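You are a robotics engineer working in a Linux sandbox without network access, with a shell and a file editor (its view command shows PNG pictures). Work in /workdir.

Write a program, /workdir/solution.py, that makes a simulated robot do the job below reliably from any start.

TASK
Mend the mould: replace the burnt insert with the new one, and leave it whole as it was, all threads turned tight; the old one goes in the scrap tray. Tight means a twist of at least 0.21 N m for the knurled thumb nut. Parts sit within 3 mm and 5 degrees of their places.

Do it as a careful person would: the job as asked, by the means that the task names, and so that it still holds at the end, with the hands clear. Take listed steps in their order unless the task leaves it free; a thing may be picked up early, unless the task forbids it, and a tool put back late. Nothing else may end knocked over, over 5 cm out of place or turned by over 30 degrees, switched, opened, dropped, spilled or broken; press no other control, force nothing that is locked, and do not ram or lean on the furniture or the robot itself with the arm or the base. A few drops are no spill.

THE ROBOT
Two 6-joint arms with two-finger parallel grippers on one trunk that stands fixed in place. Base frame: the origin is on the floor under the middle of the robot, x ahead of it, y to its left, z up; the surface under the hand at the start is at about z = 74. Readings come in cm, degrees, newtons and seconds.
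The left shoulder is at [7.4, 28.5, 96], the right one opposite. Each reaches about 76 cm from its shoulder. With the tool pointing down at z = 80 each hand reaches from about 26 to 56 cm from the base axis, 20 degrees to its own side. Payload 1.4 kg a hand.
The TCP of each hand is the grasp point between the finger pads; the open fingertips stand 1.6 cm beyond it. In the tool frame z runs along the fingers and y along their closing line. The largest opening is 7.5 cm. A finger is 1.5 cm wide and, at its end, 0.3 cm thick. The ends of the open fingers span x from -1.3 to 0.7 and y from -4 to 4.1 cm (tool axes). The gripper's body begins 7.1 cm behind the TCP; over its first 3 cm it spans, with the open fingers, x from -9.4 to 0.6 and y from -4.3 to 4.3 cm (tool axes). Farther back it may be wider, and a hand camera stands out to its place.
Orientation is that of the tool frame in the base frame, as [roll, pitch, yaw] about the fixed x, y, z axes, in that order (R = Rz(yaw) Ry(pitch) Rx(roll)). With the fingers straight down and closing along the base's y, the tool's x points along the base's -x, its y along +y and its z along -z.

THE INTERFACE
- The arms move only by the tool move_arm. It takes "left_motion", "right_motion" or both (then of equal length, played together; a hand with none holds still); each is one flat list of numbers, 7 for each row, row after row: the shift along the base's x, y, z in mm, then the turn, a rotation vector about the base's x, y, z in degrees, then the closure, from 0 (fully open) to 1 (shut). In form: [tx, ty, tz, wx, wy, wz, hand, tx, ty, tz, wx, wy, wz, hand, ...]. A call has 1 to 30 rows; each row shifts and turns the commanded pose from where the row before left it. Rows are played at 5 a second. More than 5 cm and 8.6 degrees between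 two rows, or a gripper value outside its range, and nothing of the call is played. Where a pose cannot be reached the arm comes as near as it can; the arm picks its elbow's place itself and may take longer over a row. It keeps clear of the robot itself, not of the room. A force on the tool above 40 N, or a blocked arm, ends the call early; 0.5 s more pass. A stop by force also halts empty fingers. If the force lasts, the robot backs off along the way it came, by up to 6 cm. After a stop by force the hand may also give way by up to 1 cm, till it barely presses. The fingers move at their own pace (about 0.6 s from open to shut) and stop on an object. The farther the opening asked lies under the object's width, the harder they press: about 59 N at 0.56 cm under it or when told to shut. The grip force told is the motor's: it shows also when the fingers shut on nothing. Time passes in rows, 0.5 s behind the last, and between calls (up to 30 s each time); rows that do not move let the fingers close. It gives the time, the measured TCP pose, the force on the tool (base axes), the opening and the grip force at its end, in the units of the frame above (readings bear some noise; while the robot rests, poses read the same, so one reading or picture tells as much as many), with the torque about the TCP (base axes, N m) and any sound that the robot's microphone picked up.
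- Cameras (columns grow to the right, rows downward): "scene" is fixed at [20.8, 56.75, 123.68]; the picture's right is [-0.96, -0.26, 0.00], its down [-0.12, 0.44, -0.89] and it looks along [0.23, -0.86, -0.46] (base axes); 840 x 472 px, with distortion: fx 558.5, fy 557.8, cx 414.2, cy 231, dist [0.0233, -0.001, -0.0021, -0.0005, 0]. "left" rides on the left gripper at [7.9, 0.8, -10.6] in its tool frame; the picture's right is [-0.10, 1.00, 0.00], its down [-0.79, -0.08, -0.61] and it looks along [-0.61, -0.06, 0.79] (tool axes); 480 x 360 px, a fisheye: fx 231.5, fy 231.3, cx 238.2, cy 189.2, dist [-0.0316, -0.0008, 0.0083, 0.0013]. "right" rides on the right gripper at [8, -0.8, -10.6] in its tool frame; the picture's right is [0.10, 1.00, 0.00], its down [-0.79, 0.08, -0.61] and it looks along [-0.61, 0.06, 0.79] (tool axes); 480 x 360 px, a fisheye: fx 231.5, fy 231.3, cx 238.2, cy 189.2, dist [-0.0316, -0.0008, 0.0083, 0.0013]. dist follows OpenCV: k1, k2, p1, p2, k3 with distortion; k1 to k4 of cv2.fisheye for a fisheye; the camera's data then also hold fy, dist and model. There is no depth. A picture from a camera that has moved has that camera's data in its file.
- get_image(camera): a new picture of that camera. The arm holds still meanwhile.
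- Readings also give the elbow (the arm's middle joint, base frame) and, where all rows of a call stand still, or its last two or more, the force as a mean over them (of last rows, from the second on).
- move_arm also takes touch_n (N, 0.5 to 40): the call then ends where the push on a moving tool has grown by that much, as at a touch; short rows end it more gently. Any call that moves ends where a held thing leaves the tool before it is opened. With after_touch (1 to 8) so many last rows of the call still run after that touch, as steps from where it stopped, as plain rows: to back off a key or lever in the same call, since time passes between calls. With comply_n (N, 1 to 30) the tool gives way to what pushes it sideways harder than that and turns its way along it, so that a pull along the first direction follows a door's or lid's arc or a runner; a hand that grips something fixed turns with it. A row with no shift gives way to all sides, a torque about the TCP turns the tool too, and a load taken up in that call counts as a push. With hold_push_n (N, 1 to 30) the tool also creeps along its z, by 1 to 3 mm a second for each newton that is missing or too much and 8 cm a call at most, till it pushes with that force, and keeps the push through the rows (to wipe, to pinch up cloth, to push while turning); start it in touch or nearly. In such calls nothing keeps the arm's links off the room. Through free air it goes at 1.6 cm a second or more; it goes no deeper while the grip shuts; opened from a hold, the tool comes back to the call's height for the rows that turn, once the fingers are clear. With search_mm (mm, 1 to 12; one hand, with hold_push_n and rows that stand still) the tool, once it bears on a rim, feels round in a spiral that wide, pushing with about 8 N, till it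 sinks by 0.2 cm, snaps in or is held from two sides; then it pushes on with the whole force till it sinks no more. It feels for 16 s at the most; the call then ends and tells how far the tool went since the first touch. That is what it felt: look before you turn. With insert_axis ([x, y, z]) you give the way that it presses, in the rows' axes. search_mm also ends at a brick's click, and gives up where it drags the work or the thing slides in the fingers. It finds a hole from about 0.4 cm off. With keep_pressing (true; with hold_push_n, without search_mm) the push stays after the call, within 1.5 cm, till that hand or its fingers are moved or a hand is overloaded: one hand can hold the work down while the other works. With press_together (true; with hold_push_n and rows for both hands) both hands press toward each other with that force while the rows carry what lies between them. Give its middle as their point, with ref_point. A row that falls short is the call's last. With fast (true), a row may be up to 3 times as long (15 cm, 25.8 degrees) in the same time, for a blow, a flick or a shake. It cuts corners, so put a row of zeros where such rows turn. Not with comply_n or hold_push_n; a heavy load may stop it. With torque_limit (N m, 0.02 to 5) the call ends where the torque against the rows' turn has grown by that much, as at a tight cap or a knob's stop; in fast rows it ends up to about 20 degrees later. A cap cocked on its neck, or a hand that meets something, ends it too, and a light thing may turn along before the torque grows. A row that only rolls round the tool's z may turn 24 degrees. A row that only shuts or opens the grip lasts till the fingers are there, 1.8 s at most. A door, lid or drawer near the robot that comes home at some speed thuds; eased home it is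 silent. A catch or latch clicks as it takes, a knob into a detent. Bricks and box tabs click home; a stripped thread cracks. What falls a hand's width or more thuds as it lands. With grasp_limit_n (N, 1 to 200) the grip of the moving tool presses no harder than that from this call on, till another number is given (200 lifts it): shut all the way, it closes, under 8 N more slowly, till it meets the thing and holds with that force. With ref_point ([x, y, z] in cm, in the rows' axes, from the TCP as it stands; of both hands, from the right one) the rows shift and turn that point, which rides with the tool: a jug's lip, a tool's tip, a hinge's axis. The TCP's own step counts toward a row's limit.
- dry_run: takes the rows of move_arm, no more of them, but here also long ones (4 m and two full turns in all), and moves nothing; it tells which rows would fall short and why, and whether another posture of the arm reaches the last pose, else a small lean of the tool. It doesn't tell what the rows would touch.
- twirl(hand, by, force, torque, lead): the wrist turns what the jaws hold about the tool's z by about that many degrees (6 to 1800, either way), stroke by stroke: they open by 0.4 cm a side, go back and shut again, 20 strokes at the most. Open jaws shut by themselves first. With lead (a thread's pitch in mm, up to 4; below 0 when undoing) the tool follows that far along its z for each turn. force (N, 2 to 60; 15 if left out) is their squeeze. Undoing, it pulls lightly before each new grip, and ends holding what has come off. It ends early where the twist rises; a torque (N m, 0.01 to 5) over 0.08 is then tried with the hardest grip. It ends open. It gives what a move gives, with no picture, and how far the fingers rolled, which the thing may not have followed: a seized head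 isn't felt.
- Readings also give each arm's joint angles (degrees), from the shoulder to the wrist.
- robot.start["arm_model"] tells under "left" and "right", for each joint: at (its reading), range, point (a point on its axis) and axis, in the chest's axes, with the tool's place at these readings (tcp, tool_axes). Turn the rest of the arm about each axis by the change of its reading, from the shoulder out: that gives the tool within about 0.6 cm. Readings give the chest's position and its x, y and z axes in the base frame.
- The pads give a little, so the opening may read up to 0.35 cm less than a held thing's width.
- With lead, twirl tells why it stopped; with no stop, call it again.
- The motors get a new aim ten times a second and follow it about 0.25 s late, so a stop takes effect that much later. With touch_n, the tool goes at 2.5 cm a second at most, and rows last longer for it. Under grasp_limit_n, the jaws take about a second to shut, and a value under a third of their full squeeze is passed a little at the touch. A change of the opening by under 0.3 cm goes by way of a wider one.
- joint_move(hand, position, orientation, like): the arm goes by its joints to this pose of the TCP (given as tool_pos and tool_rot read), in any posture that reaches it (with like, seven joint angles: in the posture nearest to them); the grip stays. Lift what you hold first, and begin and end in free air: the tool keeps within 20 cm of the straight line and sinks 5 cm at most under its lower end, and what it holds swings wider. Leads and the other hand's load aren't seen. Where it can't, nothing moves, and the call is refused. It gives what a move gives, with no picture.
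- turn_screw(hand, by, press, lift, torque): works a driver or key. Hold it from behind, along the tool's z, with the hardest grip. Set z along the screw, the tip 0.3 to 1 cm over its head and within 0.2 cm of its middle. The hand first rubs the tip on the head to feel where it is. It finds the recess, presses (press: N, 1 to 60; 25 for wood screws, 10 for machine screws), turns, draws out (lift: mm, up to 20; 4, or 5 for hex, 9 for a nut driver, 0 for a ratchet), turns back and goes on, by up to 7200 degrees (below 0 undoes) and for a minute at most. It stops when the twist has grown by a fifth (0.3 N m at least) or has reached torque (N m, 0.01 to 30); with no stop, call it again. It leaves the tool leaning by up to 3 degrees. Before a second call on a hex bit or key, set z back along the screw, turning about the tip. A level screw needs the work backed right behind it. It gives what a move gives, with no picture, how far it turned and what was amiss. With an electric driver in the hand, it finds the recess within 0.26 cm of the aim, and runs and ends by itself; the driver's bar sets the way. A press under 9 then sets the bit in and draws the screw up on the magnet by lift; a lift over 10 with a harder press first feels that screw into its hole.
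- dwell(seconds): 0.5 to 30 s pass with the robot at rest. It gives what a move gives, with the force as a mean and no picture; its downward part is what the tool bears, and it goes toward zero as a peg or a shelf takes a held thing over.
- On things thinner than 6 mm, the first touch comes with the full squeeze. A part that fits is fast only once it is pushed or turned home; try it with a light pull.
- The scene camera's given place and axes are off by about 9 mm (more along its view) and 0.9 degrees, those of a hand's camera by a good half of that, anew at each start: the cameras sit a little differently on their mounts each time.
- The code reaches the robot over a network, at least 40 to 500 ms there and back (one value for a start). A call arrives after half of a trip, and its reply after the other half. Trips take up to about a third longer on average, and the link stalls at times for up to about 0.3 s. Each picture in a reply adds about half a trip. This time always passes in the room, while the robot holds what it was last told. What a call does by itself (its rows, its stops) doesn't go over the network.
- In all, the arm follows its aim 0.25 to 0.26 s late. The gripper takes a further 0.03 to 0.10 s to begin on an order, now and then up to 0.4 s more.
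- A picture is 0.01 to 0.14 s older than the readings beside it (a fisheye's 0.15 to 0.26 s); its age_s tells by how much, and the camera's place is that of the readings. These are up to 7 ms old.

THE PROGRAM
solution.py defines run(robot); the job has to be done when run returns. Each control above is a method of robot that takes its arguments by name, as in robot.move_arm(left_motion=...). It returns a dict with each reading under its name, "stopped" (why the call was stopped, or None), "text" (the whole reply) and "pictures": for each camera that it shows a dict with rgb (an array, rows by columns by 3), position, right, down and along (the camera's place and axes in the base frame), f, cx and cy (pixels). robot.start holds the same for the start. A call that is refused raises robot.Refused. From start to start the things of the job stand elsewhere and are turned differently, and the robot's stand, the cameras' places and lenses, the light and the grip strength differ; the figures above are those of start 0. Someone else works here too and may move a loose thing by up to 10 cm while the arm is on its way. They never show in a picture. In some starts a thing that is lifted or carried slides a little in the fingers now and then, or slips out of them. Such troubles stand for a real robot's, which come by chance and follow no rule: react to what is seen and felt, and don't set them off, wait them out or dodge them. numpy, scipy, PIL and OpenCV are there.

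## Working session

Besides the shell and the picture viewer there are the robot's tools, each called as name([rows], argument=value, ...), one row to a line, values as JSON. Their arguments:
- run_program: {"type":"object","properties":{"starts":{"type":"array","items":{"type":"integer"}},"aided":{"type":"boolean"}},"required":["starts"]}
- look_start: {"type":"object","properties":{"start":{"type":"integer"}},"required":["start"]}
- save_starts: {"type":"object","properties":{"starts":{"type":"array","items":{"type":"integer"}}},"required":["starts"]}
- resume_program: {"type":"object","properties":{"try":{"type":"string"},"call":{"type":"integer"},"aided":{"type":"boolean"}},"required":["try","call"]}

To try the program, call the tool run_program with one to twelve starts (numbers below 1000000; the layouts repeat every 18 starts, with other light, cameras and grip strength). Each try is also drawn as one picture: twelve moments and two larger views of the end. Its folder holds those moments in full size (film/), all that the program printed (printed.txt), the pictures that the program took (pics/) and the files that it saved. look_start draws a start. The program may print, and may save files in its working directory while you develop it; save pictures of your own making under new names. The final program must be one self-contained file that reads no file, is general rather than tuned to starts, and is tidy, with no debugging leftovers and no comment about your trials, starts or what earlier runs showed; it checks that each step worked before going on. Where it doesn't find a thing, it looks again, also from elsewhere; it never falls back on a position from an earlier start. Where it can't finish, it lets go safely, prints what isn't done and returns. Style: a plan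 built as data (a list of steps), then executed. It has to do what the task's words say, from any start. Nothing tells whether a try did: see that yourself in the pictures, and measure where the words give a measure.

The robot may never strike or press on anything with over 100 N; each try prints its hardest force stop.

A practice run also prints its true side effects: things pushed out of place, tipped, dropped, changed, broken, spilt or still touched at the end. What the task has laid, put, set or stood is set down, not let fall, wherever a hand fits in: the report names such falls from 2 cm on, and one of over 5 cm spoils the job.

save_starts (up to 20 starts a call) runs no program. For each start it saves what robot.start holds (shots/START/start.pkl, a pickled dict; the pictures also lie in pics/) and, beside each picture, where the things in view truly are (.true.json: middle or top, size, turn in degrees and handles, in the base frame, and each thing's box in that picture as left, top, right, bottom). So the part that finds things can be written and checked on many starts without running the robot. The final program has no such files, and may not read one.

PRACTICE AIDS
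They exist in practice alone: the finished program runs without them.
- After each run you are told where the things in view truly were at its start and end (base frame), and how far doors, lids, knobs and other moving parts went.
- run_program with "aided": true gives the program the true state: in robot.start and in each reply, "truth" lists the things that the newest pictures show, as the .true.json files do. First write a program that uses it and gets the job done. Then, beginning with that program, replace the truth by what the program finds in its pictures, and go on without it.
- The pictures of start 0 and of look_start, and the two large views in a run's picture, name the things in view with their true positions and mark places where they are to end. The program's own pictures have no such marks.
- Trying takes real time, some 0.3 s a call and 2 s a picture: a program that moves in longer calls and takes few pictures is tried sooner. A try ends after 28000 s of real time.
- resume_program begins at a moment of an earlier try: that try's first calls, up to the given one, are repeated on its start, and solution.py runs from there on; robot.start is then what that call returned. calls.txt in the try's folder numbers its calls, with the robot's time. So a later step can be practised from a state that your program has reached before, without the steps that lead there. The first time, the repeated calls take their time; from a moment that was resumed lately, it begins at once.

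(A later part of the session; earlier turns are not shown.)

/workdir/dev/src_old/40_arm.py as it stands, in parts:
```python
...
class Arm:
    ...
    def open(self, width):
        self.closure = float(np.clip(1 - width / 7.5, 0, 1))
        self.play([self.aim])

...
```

```bash
cd /workdir/dev; cat src/70*.py x_dev.py build.py sheet.py vis0.py
```

```text
# ---------------------------------------------------------------- the job

RUNNING_TORQUE, TIGHT_TORQUE = 0.2, 0.4


class Mender(Worker):
    """The steps of the job. Each looks at how things stand, so it can be run again after a trouble,
    and raises Trouble unless it has seen that it worked."""

    def survey(self):
        scene = self.scene
        for arm in self.arms[::-1]:
            self.rest(arm)
        for arm in self.arms:
            for y, tilt in ((34, -15), (24, -20), (40, -8)):
                self.travel(arm, shift(27, y * arm.outward, TABLE_Z + 18) @ hand_down(0, tilt))
                if arm.calibrate():
                    break
            self.rest(arm)
        for arm in self.arms:
            self.tour(arm, lambda: False)
        for thing in (scene.mould, scene.burnt, scene.spare, scene.tray):
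            self.find(thing)

    def swing_for(self, nut):
        """The hand and grip that give the longest strokes round a nut's stud, and their ends."""
        home, yaws, best = self.scene.mould.pose @ nut.home, span(180, 5), (0, None)
        for arm in self.arms:
            middle = arm.chain.bearing(home) - heading(home)
            frames = home @ spin(middle + yaws)
            free = np.isfinite(self.effort(arm, nut, shift(z=0.8) @ frames, NUT.grips))
            for grip, usable in zip(NUT.grips, free.T):
                runs = [list(run) for ok, run in itertools.groupby(range(len(yaws)), lambda i: usable[i]) if ok]
                low, high = yaws[max(runs, key=len)][[0, -1]] + (5, -5) if runs else (0, 0)
                low, high = max(low, (low + high) / 2 - 100), min(high, (low + high) / 2 + 100)
                merit = high - low - (180 - lean(grip)) - 0.3 * norm(home[:2, 3] - arm.chain.points[0, :2])
                if merit > best[0]:
                    best = merit, Swing(arm, grip, middle + low, middle + high)
        if best[1] is None:
            raise Trouble(f"no hand can turn the {nut.name}")
        return best[1]

    def on_stud(self, nut, yaw, rise):
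        return self.scene.mould.pose @ nut.home @ shift(z=rise) @ spin(yaw)

    def stroke(self, nut, swing, start, end, rise, follow=True, step=12):
        """The aims of a stroke round the stud, which rises with the thread if it is to follow it."""
        yaws = np.linspace(start, end, int(abs(end - start) / step) + 2)
        rises = rise + (yaws - start) / 360 * PITCH * follow
        return swing.arm.aims(self.on_stud(nut, yaws, rises) @ swing.grip)

    def study(self, nut, swing, yaws):
        """Look at the mould from along the stroke, so that the hand will keep to the stud's axis."""
        for yaw in yaws:
            self.travel(swing.arm, self.on_stud(nut, yaw, HOVER + THREAD_LENGTH) @ swing.grip)
            self.look(swing.arm)

    def check_nut(self, nut, arm):
        """How high the nut stands on its stud, by a new picture."""
        step = self.scene.measure_rise(self.look(arm), nut)
        if step is None:
            nut.pose, nut.fitted = None, False
            raise Trouble(f"the {nut.name} is not on its stud")
        self.scene.put_home(nut, step[2])
        return step[2]

    def unscrew(self, name):
        nut = self.scene.named(name)
        if not nut.fitted:
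            return self.find(nut)
        swing = self.swing_for(nut)
        arm, grip, low, high = swing
        self.make_way(arm)
        arm.play([NUT.width + PLAY])
        self.study(nut, swing, (high, (low + high) / 2, low))
        rise = self.check_nut(nut, arm)
        nut.pose = self.on_stud(nut, low, rise)
        self.approach(arm, nut, grip)
        for count in range(int(12 * 360 / (high - low))):
            self.clasp(arm, nut)
            level, aims = arm.reading[2, 3], self.stroke(nut, swing, low, high, rise + 0.1)
            rise = min(rise + (high - low) / 360 * PITCH, THREAD_LENGTH)
            pull = shift(z=1.2) @ aims[-1]
            arm.move([*aims, pull, pull], 0.6, 13, fast=True)
            nut.pose = self.on_stud(nut, high, rise)
            if arm.reading[2, 3] - level > 0.75:
                nut.pose = shift(z=1.0) @ nut.pose
                self.lift(arm, nut, grip, 2.0)
                return self.park(arm)
            back = self.stroke(nut, swing, high, low, rise, False, 16)
            arm.move([back[0], NUT.width + 1.1, *back[1:], *nudged(back[-1], circling(0.3, 4, 4))], 1.5, 17, fast=True)
            if count % 3 == 2:
                rise = self.check_nut(nut, arm)
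        raise Trouble(f"the {nut.name} does not come off")

    def lay_aside(self, name):
        thing = self.scene.named(name)
        if not thing.fitted:
            return self.find(thing)
        frames, costs = self.parking(thing, thing.pose, heading(thing.pose) + span(60, 15))
        leg = self.fetch(thing, frames, costs + 0.05 * np.abs(wrap(heading(frames) - heading(thing.pose))))
        self.set_down(leg.arm, leg.goal)

    def scrap(self, name):
        thing, tray = self.scene.named(name), self.scene.tray

        def in_tray():
            place = apply(inverse(tray.pose) @ thing.pose, thing.shape.middle)
            return np.abs(place[:2]).max() < 4.7 and place[2] < 3.3

        def places():
            x, y, yaw = grid(span(2, 1), span(2, 1), np.arange(0, 360, 15)).T
            inside = np.abs(apply(shift(x, y) @ spin(yaw), thing.shape.points)[..., :2]).max((1, 2)) < 4.5
            return (tray.pose @ shift(x, y, 0.4) @ spin(yaw))[inside], 1.5 * np.hypot(x, y)[inside]

        self.find(tray)
        self.find(thing)
        if not in_tray():
            leg = self.fetch(thing, *places())
            self.travel(leg.arm, shift(z=7) @ leg.goal @ inverse(leg.arm.hold))
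            if not self.scene.locate(self.look(leg.arm), tray):
                raise Trouble("the scrap tray is not where it was")
            frames, costs = places()
            costs = costs + self.effort(leg.arm, thing, frames, inverse(leg.arm.hold)[None])[:, 0]
            costs += 0.05 * np.abs(wrap(heading(frames) - heading(leg.goal)))
            if not np.isfinite(costs).any():
                raise Trouble("the scrap tray is out of this hand's reach")
            self.set_down(leg.arm, frames[costs.argmin()])
        if thing.pose is None or tray.pose is None or not in_tray():
            raise Trouble(f"the {thing.name} is not in the tray")

    def fit(self, name, entry):
        thing = self.scene.named(name)
        if not thing.fitted:
            leg = self.fetch(thing, self.scene.mould.pose @ thing.home)
            self.seat(leg.arm, leg.goal, entry)
            step = self.scene.measure_rise(self.let_go(leg.arm), thing)
            if step is None or step[2] > 0.25 or norm(step[3:]) > 3:
                raise Trouble(f"the {thing.name} does not sit in its place")
            self.scene.put_home(thing)

    def screw_on(self, name):
        nut = self.scene.named(name)
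        swing = self.swing_for(nut)
        arm, grip, low, high = swing
        if nut.fitted:
            self.make_way(arm)
            arm.play([NUT.width + PLAY])
            self.study(nut, swing, (low, (low + high) / 2, high))
            rise = self.check_nut(nut, arm)
            nut.pose = self.on_stud(nut, high, rise)
            self.approach(arm, nut, grip)
        else:
            rise = THREAD_LENGTH
            self.fetch(nut, self.on_stud(nut, high, rise), arms=[arm], grips=grip[None])
            self.seat(arm, self.on_stud(nut, high, rise), STUD_TIP_Z - NUT_Z - THREAD_LENGTH)
            grip, arm.load = inverse(arm.hold), None
            self.scene.put_home(nut, rise)
        for count in range(int(12 * 360 / (high - low))):
            self.clasp(arm, nut)
            press = 0.4 if rise > THREAD_LENGTH - 0.2 else 0.1
            aims = self.stroke(nut, swing._replace(grip=grip), high, low, rise - press, step=10)
            stopped = arm.play(aims, 0.6, 11, fast=True, torque_limit=RUNNING_TORQUE)
            yaw, grip = low + wrap(heading(arm.tool) - heading(self.on_stud(nut, low, 0)) - 90) + 90, swing.grip
            rise = max(rise - (high - yaw) / 360 * PITCH, 0)
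            if stopped:
                aims = self.stroke(nut, swing, yaw, max(yaw - 40, low), rise, step=3)
                arm.play(aims, 0.6, 3.1, torque_limit=TIGHT_TORQUE)
                twist = arm.read("wrist_torque") @ arm.tool[:3, 2]
                print("twist", twist)
                yaw = low + wrap(heading(arm.tool) - heading(self.on_stud(nut, low, 0)) - 90) + 90
            back = self.stroke(nut, swing, yaw, high, rise, False, 16)
            arm.move([back[0], NUT.width + 1.1, *back[1:], *nudged(back[-1], circling(0.3, 4, 4))], 1.5, 17, fast=True)
            if stopped or count < 2 or count % 3 == 1:
                rise = self.check_nut(nut, arm)
            if stopped and rise < 0.15 and abs(twist) > 0.33:
                return self.rise(arm, HOVER)
        raise Trouble(f"the {nut.name} does not get tight")

    def withdraw(self):
        for arm in self.arms:
            self.rest(arm)


Step = namedtuple("Step", "aim action arguments")
PLAN = [
    Step("find the mould, the new insert and the tray", Mender.survey, ()),
    Step("take off the right nut", Mender.unscrew, ("right nut",)),
    Step("take off the left nut", Mender.unscrew, ("left nut",)),
    Step("lift off the clamp bar", Mender.lay_aside, ("clamp bar",)),
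    Step("put the burnt insert in the scrap tray", Mender.scrap, ("burnt insert",)),
    Step("fit the new insert", Mender.fit, ("new insert", BLOCK_Z - SEAT_Z)),
    Step("put the clamp bar back", Mender.fit, ("clamp bar", STUD_TIP_Z - BAR_Z)),
    Step("screw the left nut tight", Mender.screw_on, ("left nut",)),
    Step("screw the right nut tight", Mender.screw_on, ("right nut",)),
    Step("take the hands away", Mender.withdraw, ()),
]
ATTEMPTS = 6


def carry_out(mender, step):
    for _ in range(ATTEMPTS):
        try:
            step.action(mender, *step.arguments)
            return True
        except Trouble as trouble:
            print(f"Trying to {step.aim}: {trouble}.")
            mender.recover()
    return False


def run(robot):
    mender = Mender(robot)
    for number, step in enumerate(PLAN):
        if not carry_out(mender, step):
            print("Not done: " + "; ".join(left.aim for left in PLAN[number:-1]) + ".")
            carry_out(mender, PLAN[-1])
            return
    print("The mould is mended.")
# ---- development only: tracing, logging, resuming
import pickle,time,json,os,traceback,copy
np.set_printoptions(precision=2,suppress=True,linewidth=220)
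DEV=dict(log=[],truth={},m=None,f=None,depth=0,n=0)
def tr(*a):
    m=DEV['m']
    if DEV['f']: print(f"{m.link.reply['time_s']:6.1f} c{DEV['n']}",'  '*DEV['depth']+' '.join(str(x) for x in a),file=DEV['f'],flush=True)
def dev_truth(thing):
    names={'right nut':'knurled thumb nut','left nut':'knurled thumb nut','new insert':'insert'}
    c=[t for t in DEV['truth'] if t['name']==names.get(thing.name,thing.name)]
    if not c or thing.pose is None: return ''
    sc=DEV['m'].scene; back=DEV.get('M',np.eye(4))@inverse(sc.mould.pose) if 'M' in DEV else np.eye(4)
    p=apply(back@thing.pose,thing.shape.middle); t=min(c,key=lambda t:norm(p-t['centre']))
    return f"[{thing.name} true {t['centre']} yaw {t['yaw']} tilt {t['tilt']} est-true {p-t['centre']} lean {lean(thing.pose):.1f}]"
_call=Link.call
def _logged(self,control,**k):
    o=_call(self,control,**k); DEV['log'].append((control,k,o)); DEV['n']+=1
    if o.get('truth'): DEV['truth']=o['truth']
    ex=[l for l in o['text'].split('\n') if l and not l.startswith(('left_','right_','chest','time_s','left joints','right joints','picture'))] if control!='get_image' else []
    if ex: tr('  !!',ex)
    return o
Link.call=_logged
def traced(cls,name,after=None,before=None):
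    f=getattr(cls,name)
    def g(self,*a,**k):
        if before: tr(name,before(self,*a,**k)); DEV['depth']+=1
        try: r=f(self,*a,**k)
        finally:
            if before: DEV['depth']-=1
        if after:
            s=after(self,r,*a,**k)
            if s: tr(name,'->',s)
        return r
    setattr(cls,name,g)
def fs(f): return 'None' if f is None else f"{f.share:.2f}/{f.count}"
def pz(T): return f"{T[:3,3]} yaw {heading(T):.0f} tilt {-np.degrees(np.arcsin(T[2,0])):.0f}"
for n in('sight_mould','find_mould'):
    def keep(s,r,*a): DEV['fit']=r
    traced(Scene,n,keep)
def _bf(s,r,view,thing,*a): DEV['bf']=DEV.get('bf','')+f" {thing.name}:{fs(r)}"
traced(Scene,'best_fit',_bf)
_look=Worker.look
def look(self,arm):
    T,h=arm.tool,arm.hold; DEV['bf']=''; t=time.process_time(); v=_look(self,arm)
    DEV.setdefault('views',{})[DEV['n']]=(v.eye,[(x.name,x.pose) for x in self.scene.things()])
    tr('look',arm.side[0],pz(arm.tool),fs(DEV.get('fit')),gap(T,arm.tool),*(['hold',v.hold_seen,gap(h,arm.hold),dev_truth(arm.load)] if arm.load else []),DEV['bf'],f"{time.process_time()-t:.1f}s"); DEV['bf']=''
    return v
Worker.look=look
def _loc(s,r,view,thing):
    b,DEV['bf']=DEV['bf'],''
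    return f"{r} {b} {dev_truth(thing)}" if r or b else ''
traced(Scene,'locate',_loc)
traced(Scene,'measure_rise',lambda s,r,view,thing:f"{r} {DEV['bf']} {dev_truth(thing)}")
traced(Arm,'settle',lambda s,r,goal,*a:f"miss {gap(s.tool,goal)} lead {s.lead}")
traced(Arm,'calibrate',lambda s,r:f"{r} {s.mount[:3,3]}")
traced(Worker,'route',lambda s,r,thing,*a:f"{thing.name} {r[0].arm.side} cost {r[0].cost:.1f} direct {r[1]} from {pz(r[0].source@r[0].grip)} to {pz(r[0].goal@r[0].grip)}")
traced(Worker,'lower',lambda s,r,arm,goal,*a:f"{a} {r:.2f} off {gap(goal,arm.tool@arm.hold)} F {arm.read('contact_force')}")
traced(Worker,'clasp',lambda s,r,arm,thing:f"w {arm.width} {arm.read('grip_force')}N {dev_truth(thing)}")
traced(Worker,'approach',lambda s,r,arm,thing,grip:f"miss {gap(arm.tool,thing.pose@grip)}",lambda s,arm,thing,grip:thing.name)
traced(Worker,'set_down',None,lambda s,arm,goal:f"{arm.load.name} {pz(goal)}")
traced(Worker,'seat',None,lambda s,arm,*a:arm.load.name)
traced(Worker,'recover',None,lambda s:'')
traced(Mender,'swing_for',lambda s,r,nut:f"{r.arm.side} tilt {180-lean(r.grip):.0f} {r.low:.0f}..{r.high:.0f}")
def _play(s,r,aims,*a,**k):
    if k.get('fast') or k.get('torque_limit'): return f"lag {gap(s.reading,s.aim)} yaw {heading(s.tool):.0f} z {s.reading[2,3]:.2f} F {s.read('contact_force')} T {s.read('wrist_torque')@s.tool[:3,2]:.2f} w {s.width}"
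traced(Arm,'play',_play)
_init=Trouble.__init__
def _tinit(s,*a): _init(s,*a); tr('TROUBLE',*a)
Trouble.__init__=_tinit
def dev_state(m):
    sc=m.scene
    return dict(things={k:([(t.pose,t.fitted,t.home) for t in v] if isinstance(v,list) else (v.pose,v.fitted,v.home)) for k,v in vars(sc).items() if k!='bare'},bare=sc.bare.copy(),
        arms=[(a.mount,a.aim,a.lead,a.opening,list(a.misreading.seen)) for a in m.arms],M=DEV.get('M'))
def dev_restore(m,s):
    sc=m.scene; sc.bare=s['bare']; del sc.inserts[len(s['things']['inserts']):]
    if s.get('M') is not None: DEV['M']=s['M']
    for k,v in s['things'].items():
        for t,x in zip(getattr(sc,k),v) if isinstance(v,list) else [(getattr(sc,k),v)]: t.pose,t.fitted,t.home=x
    for a,(a.mount,a.aim,a.lead,a.opening,seen) in ((a,x) for a,x in zip(m.arms,s['arms'])):
        if seen: a.misreading.seen=seen[:-1]; a.misreading.learn(*seen[-1])
class Proxy:
    def __init__(s,r,start): s.r=r; s.start=start; s.Refused=r.Refused
    def __getattr__(s,n): return getattr(s.r,n)
def run(robot):
    first,last,start=0,len(PLAN),robot.start; states={}
    cfg=json.load(open('/workdir/dev/cfg.json')); last=cfg.get('last',last)
    if robot.start['time_s']>0:
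        start,old=pickle.load(open(f"/workdir/runs/{cfg['from']}/states.pkl",'rb'))
        first=min(old,key=lambda k:abs(old[k][1]-robot.start['time_s'])); m=Mender(Proxy(robot,start)); m.link.reply=robot.start; dev_restore(m,old[first][2]); DEV['n']=old[first][0]
    else:
        m=Mender(robot)
        b=[t for t in start.get('truth',[]) if t['name']=='clamp bar']
        if b: DEV['M']=shift(*b[0]['centre'][:2],74)
    DEV['m']=m; DEV['f']=open('trace.txt','w')
    try:
        for i in range(first,last):
            states[i]=(DEV['n'],m.link.reply['time_s'],dev_state(m)); tr('STEP',i,PLAN[i].aim)
            if not carry_out(m,PLAN[i]): print('FAILED at',PLAN[i].aim); carry_out(m,PLAN[-1]); break
        else: states[last]=(DEV['n'],m.link.reply['time_s'],dev_state(m)); print('done')
    except Exception: tr(traceback.format_exc()); print(traceback.format_exc()[-400:])
    finally:
        pickle.dump((start,states),open('states.pkl','wb')); pickle.dump((start,DEV['log']),open('log.pkl','wb')); pickle.dump(DEV.get('views'),open('views.pkl','wb'))
import glob,sys,os
D=os.path.dirname(os.path.abspath(__file__))
def source(): return '\n\n'.join(open(f).read().strip('\n')+'\n' for f in sorted(glob.glob(D+'/src/*.py')))
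if __name__=='__main__':
    s=source(); open(D+'/sol.py','w').write(s)
    for f in sys.argv[1:]: s+='\n\n'+open(f).read()
    open(D+'/../solution.py','w').write(s)
import sys,pickle
from PIL import Image, ImageDraw
def pics(run):
    st,log=pickle.load(open(f'/workdir/runs/{run}/log.pkl','rb'))
    out=[]; last=st
    for name,k,o in log:
        if 'left_tool_pos' in o: last=o
        if name=='get_image': out.append((k['camera'],o['pictures'][k['camera']],last,o))
    return out
def sheet(ims,f,cols=3,sc=1.0,labels=None):
    w=int(max(i.shape[1] for i in ims)*sc); h=int(max(i.shape[0] for i in ims)*sc)
    im=Image.new('RGB',(w*cols,h*((len(ims)+cols-1)//cols)))
    for i,a in enumerate(ims):
        t=Image.fromarray(a).resize((int(a.shape[1]*sc),int(a.shape[0]*sc)),Image.LANCZOS)
        ImageDraw.Draw(t).text((3,3),str(labels[i] if labels else i),fill=(255,255,0))
        im.paste(t,((i%cols)*w,(i//cols)*h))
    im.save(f)
if __name__=='__main__':
    P=pics(sys.argv[1]); idx=eval(sys.argv[2]) if len(sys.argv)>2 else range(len(P))
    idx=list(idx)
    sheet([P[i][1]['rgb'] for i in idx],'/tmp/s.png',int(sys.argv[3]) if len(sys.argv)>3 else 4,float(sys.argv[4]) if len(sys.argv)>4 else 1,idx)
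import numpy as np, cv2
from scipy.spatial.transform import Rotation as Rot
from scipy.optimize import least_squares
def rv(v): return Rot.from_rotvec(v, degrees=True).as_matrix()
def tov(R): return Rot.from_matrix(R).as_rotvec(degrees=True)
def frame(p=(0,0,0),R=None):
    T=np.eye(4); T[:3,3]=p
    if R is not None: T[:3,:3]=R
    return T
def inv(T): return frame(-T[:3,:3].T@T[:3,3],T[:3,:3].T)
def ap(T,P): return np.asarray(P,float)@T[:3,:3].T+T[:3,3]
def six(x): return frame(x[:3],rv(x[3:6]))
def unsix(T): return np.r_[T[:3,3],tov(T[:3,:3])]
def tool(o,h): return frame(o[h+'_tool_pos'],Rot.from_euler('xyz',o[h+'_tool_rot'],degrees=True).as_matrix())
class View:
    def __init__(s,pic):
        s.rgb=pic['rgb']; s.im=s.rgb.astype(np.float32)
        u,_,vt=np.linalg.svd(np.c_[pic['right'],pic['down'],pic['along']])
        s.T=frame(pic['position'],u@vt)
        s.f=np.array([pic['f'],pic.get('fy',pic['f'])]); s.c=np.array([pic['cx'],pic['cy']]); s.k=np.array(pic['dist']); s.fish=pic['model']=='fisheye'
    def project(s,P):
        P=np.atleast_2d(P); k=s.k
        if s.fish:
            r=np.hypot(P[:,0],P[:,1])+1e-9; t=np.arctan2(r,P[:,2]); t2=t*t
            return P[:,:2]*(t*(1+t2*(k[0]+t2*(k[1]+t2*(k[2]+t2*k[3]))))/r)[:,None]*s.f+s.c
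        x,y=P[:,0]/P[:,2],P[:,1]/P[:,2]; r=x*x+y*y; g=1+r*(k[0]+r*(k[1]+r*k[4]))
        return np.c_[x*g+2*k[2]*x*y+k[3]*(r+2*x*x),y*g+k[2]*(r+2*y*y)+2*k[3]*x*y]*s.f+s.c
    def rays(s,uv):
        d=(np.atleast_2d(uv)-s.c)/s.f; k=s.k
        if s.fish:
            r=np.hypot(*d.T)+1e-9; t=r.copy()
            for i in range(8): t2=t*t; t=r/(1+t2*(k[0]+t2*(k[1]+t2*(k[2]+t2*k[3]))))
            return np.c_[d*(np.sin(t)/r)[:,None],np.cos(t)]
        p=np.c_[d,np.ones(len(d))]
        for i in range(6): p[:,:2]+=d-(s.project(p)-s.c)/s.f
        return p/np.linalg.norm(p,axis=1)[:,None]
    def onplane(s,T,uv,z):
        d=s.rays(uv)@T[:3,:3].T
        return T[:3,3]+d*((z-T[2,3])/d[:,2])[:,None]
    def sample(s,uv,im=None):
        uv=uv.astype(np.float32)
        return cv2.remap(s.im if im is None else im,uv[...,0],uv[...,1],cv2.INTER_CUBIC,borderMode=cv2.BORDER_REPLICATE)
def search(v,uv,n,reach):
    t=np.c_[-n[:,1],n[:,0]]; s=np.arange(-reach-1,reach+1.01,.5)
    prof=sum(v.sample(uv[:,None]+s[None,:,None]*n[:,None]+a*t[:,None]) for a in(-1,0,1))/3
    g=np.linalg.norm(prof[:,2:]-prof[:,:-2],axis=2); s=s[1:-1]
    pk=(g[:,1:-1]>=g[:,2:])&(g[:,1:-1]>g[:,:-2])
    sc=np.sqrt(g[:,1:-1])*pk*np.exp(-(s[1:-1]/reach)**2)
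    j=sc.argmax(1)+1; i=np.arange(len(uv)); a,b,c=g[i,j-1],g[i,j],g[i,j+1]
    return s[j]+.25*(a-c)/np.minimum(a-2*b+c,-1e-6), b*(sc.max(1)>0)
def seg(a,b,n,m=.08):
    a,b=np.array(a,float),np.array(b,float); t=np.linspace(m,1-m,n)[:,None]
    return np.c_[a+(b-a)*t,np.tile((b-a)/np.linalg.norm(b-a),(n,1))]
def circ(c,r,n):
    a=np.arange(n)*2*np.pi/n; z=0*a
    return np.c_[np.c_[r*np.cos(a),r*np.sin(a),z]+c,-np.sin(a),np.cos(a),z]
def rect(x0,x1,y0,y1,z,nx,ny):
    return np.vstack([seg((x0,y0,z),(x1,y0,z),nx),seg((x1,y0,z),(x1,y1,z),ny),seg((x1,y1,z),(x0,y1,z),nx),seg((x0,y1,z),(x0,y0,z),ny)])
def hidden(P,eye,boxes):
    d=eye-P; d=np.where(np.abs(d)<1e-9,1e-9,d); B=np.array(boxes,float)
    lo=(B[None,:,0::2]+.03-P[:,None])/d[:,None]; hi=(B[None,:,1::2]-.03-P[:,None])/d[:,None]
    t0=np.minimum(lo,hi).max(2); t1=np.maximum(lo,hi).min(2)
    return ((t0<t1)&(t1>0)&(t0<1)).any(1)
def uvn(v,Tco,E):
    uv=v.project(ap(Tco,E[:,:3])); t=v.project(ap(Tco,E[:,:3]+.01*E[:,3:6]))-uv; t/=np.linalg.norm(t,axis=1)[:,None]+1e-12
    return uv,np.c_[t[:,1],-t[:,0]]
def draw(v,uvs,box=None,sc=4,cols=[(0,255,0),(255,0,0),(255,255,0),(0,255,255)],gam=1):
    x0,y0,x1,y1=box or (0,0,v.rgb.shape[1],v.rgb.shape[0])
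    im=cv2.resize((255*(v.rgb[y0:y1,x0:x1]/255)**gam).astype(np.uint8),None,fx=sc,fy=sc,interpolation=cv2.INTER_CUBIC)
    for uv,c in zip(uvs,cols):
        for p in uv:
            if np.abs(p).max()<2000: cv2.circle(im,tuple(int(round(a*16)) for a in (p-[x0,y0]+.5)*sc-.5),20,c,-1,cv2.LINE_AA,4)
    return im
```

```bash
cd /workdir/runs; wc -l 009_start*/trace.txt; sed -n 30,140p 009_start0/trace.txt | cut -c1-210
```

```text
  316 009_start0/trace.txt
  223 009_start3/trace.txt
  197 009_start7/trace.txt
  736 total
  80.1 c54 look r [ 28.35 -29.6   96.02] yaw -0 tilt -12 0.91/202 [ 0.    0.02  0.03 -0.08  0.04 -0.09]  0.2s
  82.7 c56 look r [ 42.08 -43.63  96.04] yaw -0 tilt 0 0.92/476 [ 0.06  0.02  0.02 -0.03 -0.04  0.08]  0.2s
  85.2 c58 look r [ 52.   -27.73  96.24] yaw -0 tilt 15 0.87/483 [-0.04  0.11 -0.03 -0.03  0.1   0.09]  0.2s
  91.8 c61   !! ['left hand out of reach, approached as far as the arm can: row 11 (row 11: joint 4 at its end (1 is at the shoulder); short by 1.7 cm and 1.0 degrees)']
  91.8 c62 locate -> True  right nut:0.80/43 [right nut true [47.5, -29.8, 80.1] yaw -90.0 tilt 0 est-true [ 2.15 -9.18 -5.04] lean 0.1]
  91.8 c62 look l [44.87 11.13 96.21] yaw -19 tilt 6 0.93/500 [-0.03  0.04  0.06 -0.03 -0.1   0.03]  0.2s
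  91.8 c62 STEP 2 take off the left nut
  91.8 c62 swing_for -> right tilt 10 -68..132
 101.4 c66 look r [47.77 -4.37 85.72] yaw 131 tilt 10 0.93/272 [-0.09 -0.14 -0.1  -0.06  0.13 -0.44]  0.1s
 105.2 c68 look r [46.98 -3.89 85.07] yaw 33 tilt 10 0.91/278 [-0.11  0.16 -0.11 -0.09 -0.12  0.4 ]  0.1s
 109.3 c70 look r [47.12 -3.53 85.26] yaw -67 tilt 10 0.91/318 [-0.13  0.04 -0.04 -0.07 -0.15  0.35]  0.1s
 109.3 c71 look r [47.13 -3.53 85.26] yaw -67 tilt 10 0.89/312 [ 0.    0.   -0.   -0.02  0.01 -0.  ]  0.1s
 109.3 c71 measure_rise -> [ 0.02 -0.04 -0.01 -0.64 -0.42 -0.  ]  left nut:0.97/58 [left nut true [47.5, -4.2, 80.1] yaw -90.0 tilt 0 est-true [0.   0.   0.03] lean 0.0]
 109.3 c71 approach left nut
 111.8 c74   look r [47.19 -3.52 84.9 ] yaw -68 tilt 10 0.88/306 [-0.03  0.03  0.02 -0.14  0.12 -0.04]  0.1s
 120.4 c77   settle -> miss [-0.16 -0.1  -0.27 -0.19  0.52 -0.03] lead [-0.15 -0.14  0.05  0.24  0.42 -0.08]
 120.4 c78   look r [47.45 -3.75 84.78] yaw -68 tilt 10 0.88/306 [ 0.06 -0.05 -0.01  0.02 -0.11 -0.03]  0.1s
 126.2 c80   settle -> miss [-0.02  0.08 -0.07  0.04 -0.24  0.03] lead [-0.05  0.07  0.15  0.4  -0.18  0.01]
 126.2 c81   look r [47.27 -3.91 84.56] yaw -68 tilt 10 0.88/306 [ 0.03 -0.05 -0.04  0.01  0.14 -0.  ]  0.2s
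 130.3 c82 approach -> miss [ 0.05  0.02  0.11 -0.06 -0.18  0.22]
 131.9 c83 clasp -> w 2.8 57.8N [left nut true [47.5, -4.2, 80.1] yaw -90.0 tilt 0 est-true [0.   0.   0.01] lean 0.0]
 136.9 c84 play -> lag [ 0.05  0.09  1.48  0.27 -0.98  0.41] yaw 132 z 81.34 F [-2.1 -1.5 -4.9] T -0.07 w 2.79
 141.7 c85 play -> lag [ 0.17 -0.09  0.18  0.15 -0.44 -0.18] yaw -68 z 81.46 F [-0.7 -0.1  0.4] T -0.01 w 3.86
 142.7 c86 clasp -> w 2.81 49.7N [left nut true [47.5, -4.2, 80.2] yaw 111.0 tilt 0 est-true [ 0.    0.   -0.02] lean 0.0]
 147.7 c87 play -> lag [-0.08  0.27  1.38  0.68 -0.09  0.5 ] yaw 132 z 81.51 F [ 0.1 -0.8 -7.4] T 0.09 w 2.81
 152.5 c88 play -> lag [ 0.23 -0.06  0.1   0.24 -0.4  -0.08] yaw -68 z 81.61 F [-0.8 -1.   0.6] T 0.02 w 3.91
 154.0 c89 clasp -> w 2.72 58.0N [left nut true [47.5, -4.2, 80.3] yaw -51.0 tilt 0 est-true [ 0.    0.   -0.05] lean 0.0]
 159.0 c90 play -> lag [-0.1   0.27  1.33  0.58 -0.57  0.54] yaw 132 z 81.63 F [-1.7 -1.1 -4.1] T -0.09 w 2.71
 163.8 c91 play -> lag [-0.01 -0.08 -0.16 -0.07  0.12 -0.16] yaw -68 z 81.94 F [-0.8 -1.4  0.7] T 0.00 w 3.95
 163.8 c92 look r [47.14 -3.56 81.85] yaw -68 tilt 10 0.91/255 [-0.04  0.07  0.01  0.03 -0.06  0.04]  0.1s
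 163.8 c92 measure_rise -> [ 0.02 -0.04  0.18 -0.53 -0.55 -0.  ]  left nut:0.90/54 [left nut true [47.5, -4.2, 80.4] yaw 148.0 tilt 0 est-true [ 0.    0.   -0.08] lean 0.0]
 165.6 c93 clasp -> w 2.81 58.5N [left nut true [47.5, -4.2, 80.4] yaw 148.0 tilt 0 est-true [ 0.    0.   -0.09] lean 0.0]
 170.6 c94 play -> lag [-0.08  0.23  1.01  0.33 -0.14  0.54] yaw 132 z 82.01 F [-1.3 -0.5 -4.3] T 0.05 w 2.8
 175.4 c95 play -> lag [ 0.11 -0.03  0.02  0.13 -0.38 -0.32] yaw -68 z 81.81 F [-1.  -0.2 -0.3] T -0.04 w 3.84
 176.4 c96 clasp -> w 2.82 47.8N [left nut true [47.5, -4.2, 80.4] yaw -12.0 tilt 0 est-true [ 0.    0.   -0.03] lean 0.0]
 181.4 c97 play -> lag [ 0.02  0.22  1.24  0.04 -0.27  0.66] yaw 131 z 81.85 F [-2.7 -1.7 -6.5] T -0.06 w 2.82
 186.2 c98 play -> lag [ 0.24 -0.11  0.09  0.18 -0.25 -0.23] yaw -68 z 81.81 F [-3.9 -2.3 -0.7] T 0.01 w 3.9
 187.2 c99 clasp -> w 2.71 58.2N [left nut true [47.5, -4.2, 80.5] yaw -173.0 tilt 0 est-true [ 0.    0.   -0.06] lean 0.0]
 192.2 c100 play -> lag [ 0.01  0.15  1.15  0.09 -0.62  0.6 ] yaw 131 z 82.01 F [ 0.4  0.7 -5.5] T -0.01 w 2.71
 197.0 c101 play -> lag [ 0.05 -0.17 -0.09 -0.02 -0.01 -0.37] yaw -68 z 82.06 F [ 2.6  1.5 -1. ] T -0.01 w 3.91
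 197.0 c102 look r [47.1  -3.7  81.87] yaw -68 tilt 10 0.90/254 [-0.03 -0.15 -0.1  -0.09  0.24 -0.02]  0.1s
 197.0 c102 measure_rise -> [0.01 0.   0.4  1.72 0.33 0.01]  left nut:0.90/54 [left nut true [47.5, -4.2, 80.6] yaw 26.0 tilt 0 est-true [ 0.    0.   -0.09] lean 0.0]
 198.8 c103 clasp -> w 2.8 58.4N [left nut true [47.5, -4.2, 80.6] yaw 26.0 tilt 0 est-true [ 0.    0.   -0.08] lean 0.0]
 203.8 c104 play -> lag [-0.09  0.16  1.15  0.28 -0.86  0.53] yaw 132 z 82.09 F [-0.4 -0.3 -2.7] T -0.03 w 2.8
 208.6 c105 play -> lag [ 0.06 -0.06 -0.15 -0.08  0.12 -0.21] yaw -68 z 82.30 F [-1.9 -1.6 -0.1] T -0.02 w 3.89
 209.5 c106 clasp -> w 2.79 48.0N [left nut true [47.5, -4.2, 80.6] yaw -135.0 tilt 0 est-true [ 0.    0.   -0.01] lean 0.0]
 214.6 c107 play -> lag [-0.1   0.29  0.98  0.19 -0.15  0.87] yaw 131 z 82.33 F [ 0.3 -1.6 -4.3] T 0.05 w 2.76
 219.3 c108 play -> lag [ 0.19 -0.12  0.14  0.03 -0.15 -0.17] yaw -68 z 82.08 F [-0.2  0.7 -0.6] T -0.05 w 3.87
 220.8 c109 clasp -> w 2.73 58.7N [left nut true [47.5, -4.2, 80.7] yaw 63.0 tilt 0 est-true [ 0.    0.   -0.04] lean 0.0]
 225.8 c110 play -> lag [-0.12  0.33  1.21  0.41  0.05  0.67] yaw 131 z 82.17 F [ 1.4 -0.2 -5.1] T 0.08 w 2.72
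 230.7 c111 play -> lag [ 0.15 -0.01  0.26  0.29 -0.26 -0.24] yaw -68 z 82.03 F [-0.2 -0.1 -0.7] T -0.02 w 3.94
 230.7 c112 look r [47.09 -3.63 81.91] yaw -68 tilt 10 0.90/255 [ 0.06  0.08  0.07  0.08 -0.18  0.01]  0.1s
 230.7 c112 measure_rise -> [ 0.02 -0.06  0.58 -0.88 -0.3  -0.  ]  left nut:0.93/56 [left nut true [47.5, -4.2, 80.8] yaw -98.0 tilt 0 est-true [ 0.    0.   -0.07] lean 0.0]
 232.5 c113 clasp -> w 2.83 58.8N [left nut true [47.5, -4.2, 80.8] yaw -98.0 tilt 0 est-true [ 0.    0.   -0.09] lean 0.0]
 237.5 c114 play -> lag [-0.03  0.2   1.39  0.57 -0.71  0.31] yaw 132 z 82.03 F [-4.6 -3.9 -6.2] T -0.09 w 2.83
 242.5 c115 play -> lag [ 0.17 -0.08  0.17 -0.07 -0.19 -0.25] yaw -68 z 82.09 F [-0.2 -0.3 -0.2] T -0.02 w 3.9
 244.0 c116 clasp -> w 2.72 58.3N [left nut true [47.5, -4.2, 80.8] yaw 101.0 tilt 0 est-true [ 0.    0.   -0.02] lean 0.0]
 249.0 c117 play -> lag [ 0.23  0.28  0.86  0.73 -0.44  0.14] yaw 132 z 82.63 F [ 1.  -0.3 -1.4] T -0.04 w 2.74
 253.8 c118 play -> lag [-0.03 -0.13 -0.18 -0.12  0.21 -0.2 ] yaw -68 z 82.51 F [0.6 1.  0.4] T -0.03 w 3.84
 254.8 c119 TROUBLE the fingers did not close on the left nut
 254.8 c119 recover 
 256.7 c120 swing_for -> right tilt 10 -71..129
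 264.2 c123 look r [47.54 -4.04 85.35] yaw 130 tilt 10 0.72/199 [ 0.01  0.02  0.05  0.08 -0.16  0.13]  0.2s
 268.3 c125 look r [46.87 -3.95 85.53] yaw 30 tilt 10 0.80/260 [-0.05 -0.02  0.04 -0.07  0.09 -0.04]  0.2s
 272.3 c127 look r [47.06 -3.46 85.5 ] yaw -70 tilt 10 0.77/273 [-0.09 -0.    0.05 -0.03 -0.1   0.07]  0.2s
 272.3 c128 look r [47.06 -3.46 85.5 ] yaw -70 tilt 10 0.76/272 [ 0.   -0.   -0.    0.01  0.   -0.02]  0.1s
 272.3 c128 measure_rise -> None  left nut:0.00/0 [left nut true [40.3, 0.2, 75.5] yaw 106.0 tilt 90 est-true [ 7.2  -4.4   5.35] lean 0.0]
 272.3 c128 TROUBLE the left nut is not on its stud
 272.3 c128 recover 
 279.4 c132 locate -> False  right nut:0.00/0 right nut:0.50/29 right nut:0.00/0 
 279.4 c132 locate -> False  left nut:0.00/0 left nut:0.50/29 left nut:0.00/0 
 279.4 c132 look r [45.77 -9.74 96.07] yaw 20 tilt 6 0.92/455 [-0.1   0.08  0.03 -0.13 -0.05 -0.17]  0.2s
 281.6 c134 locate -> True  right nut:0.56/29 right nut:0.00/0 right nut:0.00/0 [right nut true [40.3, 0.2, 75.5] yaw 106.0 tilt 90 est-true [-0.31  0.04 -0.44] lean 0.0]
 281.6 c134 locate -> False  left nut:0.00/0 left nut:0.00/0 
 281.6 c134 look r [34.04 -7.77 95.96] yaw 15 tilt -5 0.94/359 [-0.01 -0.05  0.02 -0.23  0.04  0.14]  0.2s
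 284.5 c136 locate -> False  left nut:0.00/0 
 284.5 c136 look r [ 28.15 -29.64  96.14] yaw 0 tilt -12 0.95/211 [ 0.07  0.02 -0.08  0.1  -0.07  0.02]  0.1s
 287.1 c138 look r [ 41.77 -43.9   96.39] yaw 0 tilt 0 0.93/425 [ 0.01  0.02 -0.03  0.    0.    0.03]  0.2s
 289.6 c140 look r [ 51.76 -27.86  96.45] yaw 0 tilt 15 0.85/428 [-0.03 -0.18  0.    0.06  0.02 -0.2 ]  0.2s
 296.6 c144 locate -> True  left nut:0.60/33 [left nut true [47.5, -29.8, 80.1] yaw -90.0 tilt 0 est-true [ 2.38 -9.68 -5.05] lean 0.0]
 296.6 c144 look l [44.97 11.49 95.89] yaw -19 tilt 6 0.92/440 [ 0.02 -0.03 -0.03  0.15  0.07  0.05]  0.1s
 296.6 c144 STEP 3 lift off the clamp bar
 296.6 c144 route -> clamp bar right cost 3.9 direct True from [ 47.38 -17.13  82.04] yaw 90 tilt 8 to [ 32.   -20.27  77.77] yaw 90 tilt 8
 296.6 c144 approach clamp bar
 305.4 c148   look r [ 47.52 -17.01  85.72] yaw 90 tilt 8 0.86/333 [-0.01 -0.06  0.06 -0.07  0.31 -0.1 ]  0.1s
 314.0 c151   settle -> miss [ 0.08 -0.05  0.02  0.03  0.   -0.05] lead [ 0.1  -0.26  0.06 -0.08 -0.1  -0.17]
 314.0 c152   look r [ 47.3  -16.98  85.16] yaw 91 tilt 8 0.85/318 [-0.    0.1  -0.06  0.02  0.01  0.26]  0.2s
 318.1 c153 approach -> miss [-0.16  0.03 -0.17 -0.19  0.3   0.15]
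 319.1 c154 clasp -> w 1.17 51.2N [clamp bar true [47.5, -17.0, 80.3] yaw -90.0 tilt 0 est-true [ 0.    0.   -0.03] lean 0.0]
 321.5 c155 TROUBLE the clamp bar does not come up
 321.5 c155 recover 
 321.5 c155   set_down clamp bar [ 32. -20.  74.] yaw 0 tilt -0
 323.6 c156       !! ['stops so far: 1, the hardest at 45 N', 'stopped in row 7 (right hand): the force on the tool passed its limit at 45 N (the readings are from after the stop); the commanded pose is now the
 323.6 c156     TROUBLE the right arm stopped in row 7 (right hand): the force on the tool passed its limit at 45 N (the readings are from after the stop); the commanded pose is now the measured one
 323.6 c156   set_down clamp bar [ 32. -20.  74.] yaw 2 tilt -0
 325.6 c157       !! ['stops so far: 2, the hardest at 45 N', 'stopped in row 7 (right hand): the force on the tool passed its limit at 40 N (the readings are from after the stop); the commanded pose is now the
 325.6 c157     TROUBLE the right arm stopped in row 7 (right hand): the force on the tool passed its limit at 40 N (the readings are from after the stop); the commanded pose is now the measured one
 325.6 c157   set_down clamp bar [ 32. -20.  74.] yaw 2 tilt -0
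 327.2 c158       !! ['stops so far: 2, the hardest at 45 N', 'stopped in row 5 (right hand): the held thing left the tool; the commanded pose is now the measured one']
 327.2 c158     TROUBLE the clamp bar slipped out of the fingers
 328.4 c159   !! ['stops so far: 2, the hardest at 45 N']
 331.9 c160   !! ['stops so far: 2, the hardest at 45 N']
 331.9 c161 locate -> False  left nut:0.39/15 left nut:0.00/0 
 331.9 c161 look r [ 46.08 -10.53  96.18] yaw 20 tilt 6 0.80/396 [ 0.06 -0.11 -0.06 -0.    0.17  0.05]  0.2s
 334.0 c162   !! ['stops so far: 2, the hardest at 45 N']
 334.0 c163 locate -> False  left nut:0.38/16 left nut:0.00/0 
 334.0 c163 look r [33.89 -8.45 95.85] yaw 15 tilt -5 0.79/314 [-0.05  0.11 -0.02 -0.04  0.03  0.14]  0.1s
 336.9 c164   !! ['stops so far: 2, the hardest at 45 N']
 336.9 c165 look r [ 27.91 -30.05  95.86] yaw -0 tilt -12 0.82/180 [ 0.04  0.    0.07  0.01 -0.06  0.  ]  0.1s
 339.5 c166   !! ['stops so far: 2, the hardest at 45 N']
 339.5 c167 look r [ 41.94 -44.08  96.  ] yaw -0 tilt 0 0.81/384 [ 0.04  0.05 -0.03 -0.03 -0.1   0.07]  0.1s
```

```bash
cd /workdir/dev; cat > /tmp/a.py <<'E'
import pickle,sys
for run,rng in (('009_start0',range(112,121)),):
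    st,log=pickle.load(open(f'/workdir/runs/{run}/log.pkl','rb'))
    for i in rng:
        c,k,o=log[i]
        t=[(x['centre'],x['yaw'],x['tilt']) for x in o.get('truth',[]) if 'nut' in x['name']]
        print(i+1,c,o.get('time_s'),o.get('right_tool_pos'),o.get('right_width'),o.get('right_grip_force'),t,o['text'][-200:] if 'sound' in o['text'] or 'heard' in o['text'] else '')
print(log[116][2].keys())
print(log[116][2]['text'])
E
python3 /tmp/a.py; grep -n "TROUBLE\|STEP" ../runs/009_start7/trace.txt ../runs/009_start3/trace.txt | cut -c1-170
```

```text
113 move_arm 232.5 [47.16, -3.73, 82.01] 2.83 58.8 [([47.5, -4.2, 80.8], -98.0, 0), ([47.5, -29.8, 80.1], -90.0, 0)] 
114 move_arm 237.5 [47.54, -4.41, 82.03] 2.83 58.9 [([47.5, -4.2, 80.8], 102.0, 0), ([47.5, -29.8, 80.1], -90.0, 0)] 
115 move_arm 242.5 [47.06, -3.69, 82.09] 3.9 0.1 [([47.5, -4.2, 80.8], 102.0, 0), ([47.5, -29.8, 80.1], -90.0, 0)] 
116 move_arm 244.0 [47.17, -3.64, 82.23] 2.72 58.3 [([47.5, -4.2, 80.8], 101.0, 0), ([47.5, -29.8, 80.1], -90.0, 0)] 
117 move_arm 249.0 [47.28, -4.49, 82.63] 2.74 58.1 [([47.1, -4.3, 81.3], -59.0, 1), ([47.5, -29.8, 80.1], -90.0, 0)] 
118 move_arm 253.8 [47.26, -3.64, 82.51] 3.84 0.0 [([40.3, 0.2, 75.5], 106.0, 90), ([47.5, -29.8, 80.1], -90.0, 0)] 
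119 move_arm 254.8 [47.07, -3.76, 82.18] 2.06 0.1 [([40.3, 0.2, 75.5], 106.0, 90), ([47.5, -29.8, 80.1], -90.0, 0)] 
120 move_arm 256.7 [46.92, -3.62, 85.16] 3.05 0.1 [([40.3, 0.2, 75.5], 106.0, 90), ([47.5, -29.8, 80.1], -90.0, 0)] 
121 move_arm 258.0 [47.02, -3.64, 85.21] 4.25 0.0 [([40.3, 0.2, 75.5], 106.0, 90), ([47.5, -29.8, 80.1], -90.0, 0)] 
dict_keys(['stopped', 'text', 'time_s', 'left_tool_pos', 'left_tool_rot', 'left_contact_force', 'left_wrist_torque', 'left_width', 'left_grip_force', 'left_joint angles', 'left_elbow', 'right_tool_pos', 'right_tool_rot', 'right_contact_force', 'right_wrist_torque', 'right_width', 'right_grip_force', 'right_joint angles', 'right_elbow', "right joints allow a turn about the tool's z of", 'chest position', 'chest axes', 'truth', 'pictures'])
time_s: 249.0
left_tool_pos: [26.22, 34.89, 97.66]
left_tool_rot: [-178.7, -1.8, -179.2]
left_contact_force: [1.2, 0.8, -0.2]
left_wrist_torque: [0.01, 0.01, 0.03]
left_width: 7.49
left_grip_force: 0.0
left_joint angles: [-12.0, -2.7, 0.0, 108.4, 76.4, 89.1, -11.3]
left_elbow: [6.98, 29.97, 122.43]
right_tool_pos: [47.28, -4.49, 82.63]
right_tool_rot: [-179.8, 12.4, -48.1]
right_contact_force: [1.0, -0.3, -1.4]
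right_wrist_torque: [0.01, 0.03, 0.04]
right_width: 2.74
right_grip_force: 58.1
right_joint angles: [32.6, 55.2, 0.0, 57.4, 69.3, 77.7, -99.5]
right_elbow: [26.21, -17.32, 111.24]
right joints allow a turn about the tool's z of: [50.0, -10.0]
chest position: [-0.02, -0.01, 95.98]
chest axes: [[1.0, 0.0, 0.0], [0.0, 1.0, 0.0], [0.0, 0.0, 1.0]]
../runs/009_start7/trace.txt:1:   0.0 c0 STEP 0 find the mould, the new insert and the tray
../runs/009_start7/trace.txt:18:  57.3 c39 STEP 1 take off the right nut
../runs/009_start7/trace.txt:25:  75.4 c48 TROUBLE the right nut is not on its stud
../runs/009_start7/trace.txt:36: 102.1 c65 STEP 2 take off the left nut
../runs/009_start7/trace.txt:104: 305.7 c140 TROUBLE the fingers did not close on the left nut
../runs/009_start7/trace.txt:112: 323.5 c149 TROUBLE the left nut is not on its stud
../runs/009_start7/trace.txt:124: 356.3 c167 STEP 3 lift off the clamp bar
../runs/009_start7/trace.txt:132: 378.0 c177 TROUBLE the clamp bar does not come up
../runs/009_start7/trace.txt:136: 380.2 c178     TROUBLE the right arm stopped in row 7 (right hand): the force on the tool passed its limit at 42 N (the readings are fro
../runs/009_start7/trace.txt:139: 382.2 c179     TROUBLE the right arm stopped in row 6 (right hand): the force on the tool passed its limit at 43 N (the readings are fro
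../runs/009_start7/trace.txt:142: 384.2 c180     TROUBLE the right arm stopped in row 6 (right hand): the force on the tool passed its limit at 41 N (the readings are fro
../runs/009_start7/trace.txt:143: 384.2 c180 STEP 4 put the burnt insert in the scrap tray
../runs/009_start7/trace.txt:147: 386.4 c181   TROUBLE the right arm stopped in row 5 (right hand): the force on the tool passed its limit at 46 N (the readings are from 
../runs/009_start7/trace.txt:151: 388.6 c182     TROUBLE the right arm stopped in row 7 (right hand): the force on the tool passed its limit at 43 N (the readings are fro
../runs/009_start7/trace.txt:154: 390.5 c183     TROUBLE the clamp bar slipped out of the fingers
../runs/009_start7/trace.txt:173: 417.1 c193 TROUBLE the burnt insert does not come up
../runs/009_start7/trace.txt:177: 419.4 c194     TROUBLE the left arm stopped in row 8 (left hand): the force on the tool passed its limit at 40 N (the readings are from 
../runs/009_start7/trace.txt:180: 422.1 c195     TROUBLE the left arm stopped in row 9 (left hand): the force on the tool passed its limit at 41 N (the readings are from 
../runs/009_start7/trace.txt:183: 424.4 c196     TROUBLE the burnt insert slipped out of the fingers
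../runs/009_start7/trace.txt:189: 432.7 c200 TROUBLE no hand can move the burnt insert from where it is
../runs/009_start7/trace.txt:191: 432.7 c200 TROUBLE no hand can move the burnt insert from where it is
../runs/009_start7/trace.txt:193: 432.7 c200 TROUBLE no hand can move the burnt insert from where it is
../runs/009_start7/trace.txt:195: 432.7 c200 TROUBLE no hand can move the burnt insert from where it is
../runs/009_start3/trace.txt:1:   0.0 c0 STEP 0 find the mould, the new insert and the tray
../runs/009_start3/trace.txt:16:  59.1 c37 STEP 1 take off the right nut
../runs/009_start3/trace.txt:23:  77.8 c46 TROUBLE the right nut is not on its stud
../runs/009_start3/trace.txt:37: 108.7 c64 STEP 2 take off the left nut
../runs/009_start3/trace.txt:133: 344.5 c156 STEP 3 lift off the clamp bar
../runs/009_start3/trace.txt:141: 362.1 c164 TROUBLE the clamp bar does not come up
../runs/009_start3/trace.txt:145: 364.3 c165     TROUBLE the right arm stopped in row 7 (right hand): the force on the tool passed its limit at 45 N (the readings are fro
../runs/009_start3/trace.txt:148: 366.4 c166     TROUBLE the right arm stopped in row 6 (right hand): the force on the tool passed its limit at 43 N (the readings are fro
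../runs/009_start3/trace.txt:151: 368.6 c167     TROUBLE the right arm stopped in row 7 (right hand): the force on the tool passed its limit at 40 N (the readings are fro
../runs/009_start3/trace.txt:152: 368.6 c167 STEP 4 put the burnt insert in the scrap tray
../runs/009_start3/trace.txt:170: 407.7 c177 TROUBLE the burnt insert does not come up
../runs/009_start3/trace.txt:174: 409.4 c178     TROUBLE the right arm stopped in row 4 (right hand): the force on the tool passed its limit at 40 N (the readings are fro
../runs/009_start3/trace.txt:177: 411.2 c179     TROUBLE the right arm stopped in row 5 (right hand): the force on the tool passed its limit at 40 N (the readings are fro
../runs/009_start3/trace.txt:180: 414.0 c180     TROUBLE the right arm stopped in row 9 (right hand): the force on the tool passed its limit at 40 N (the readings are fro
../runs/009_start3/trace.txt:194: 439.4 c187   TROUBLE the burnt insert is not where it was
../runs/009_start3/trace.txt:215: 460.6 c199 TROUBLE no hand can move the burnt insert from where it is
../runs/009_start3/trace.txt:217: 460.6 c199 TROUBLE no hand can move the burnt insert from where it is
../runs/009_start3/trace.txt:219: 460.6 c199 TROUBLE no hand can move the burnt insert from where it is
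../runs/009_start3/trace.txt:221: 460.6 c199 TROUBLE no hand can move the burnt insert from where it is
```

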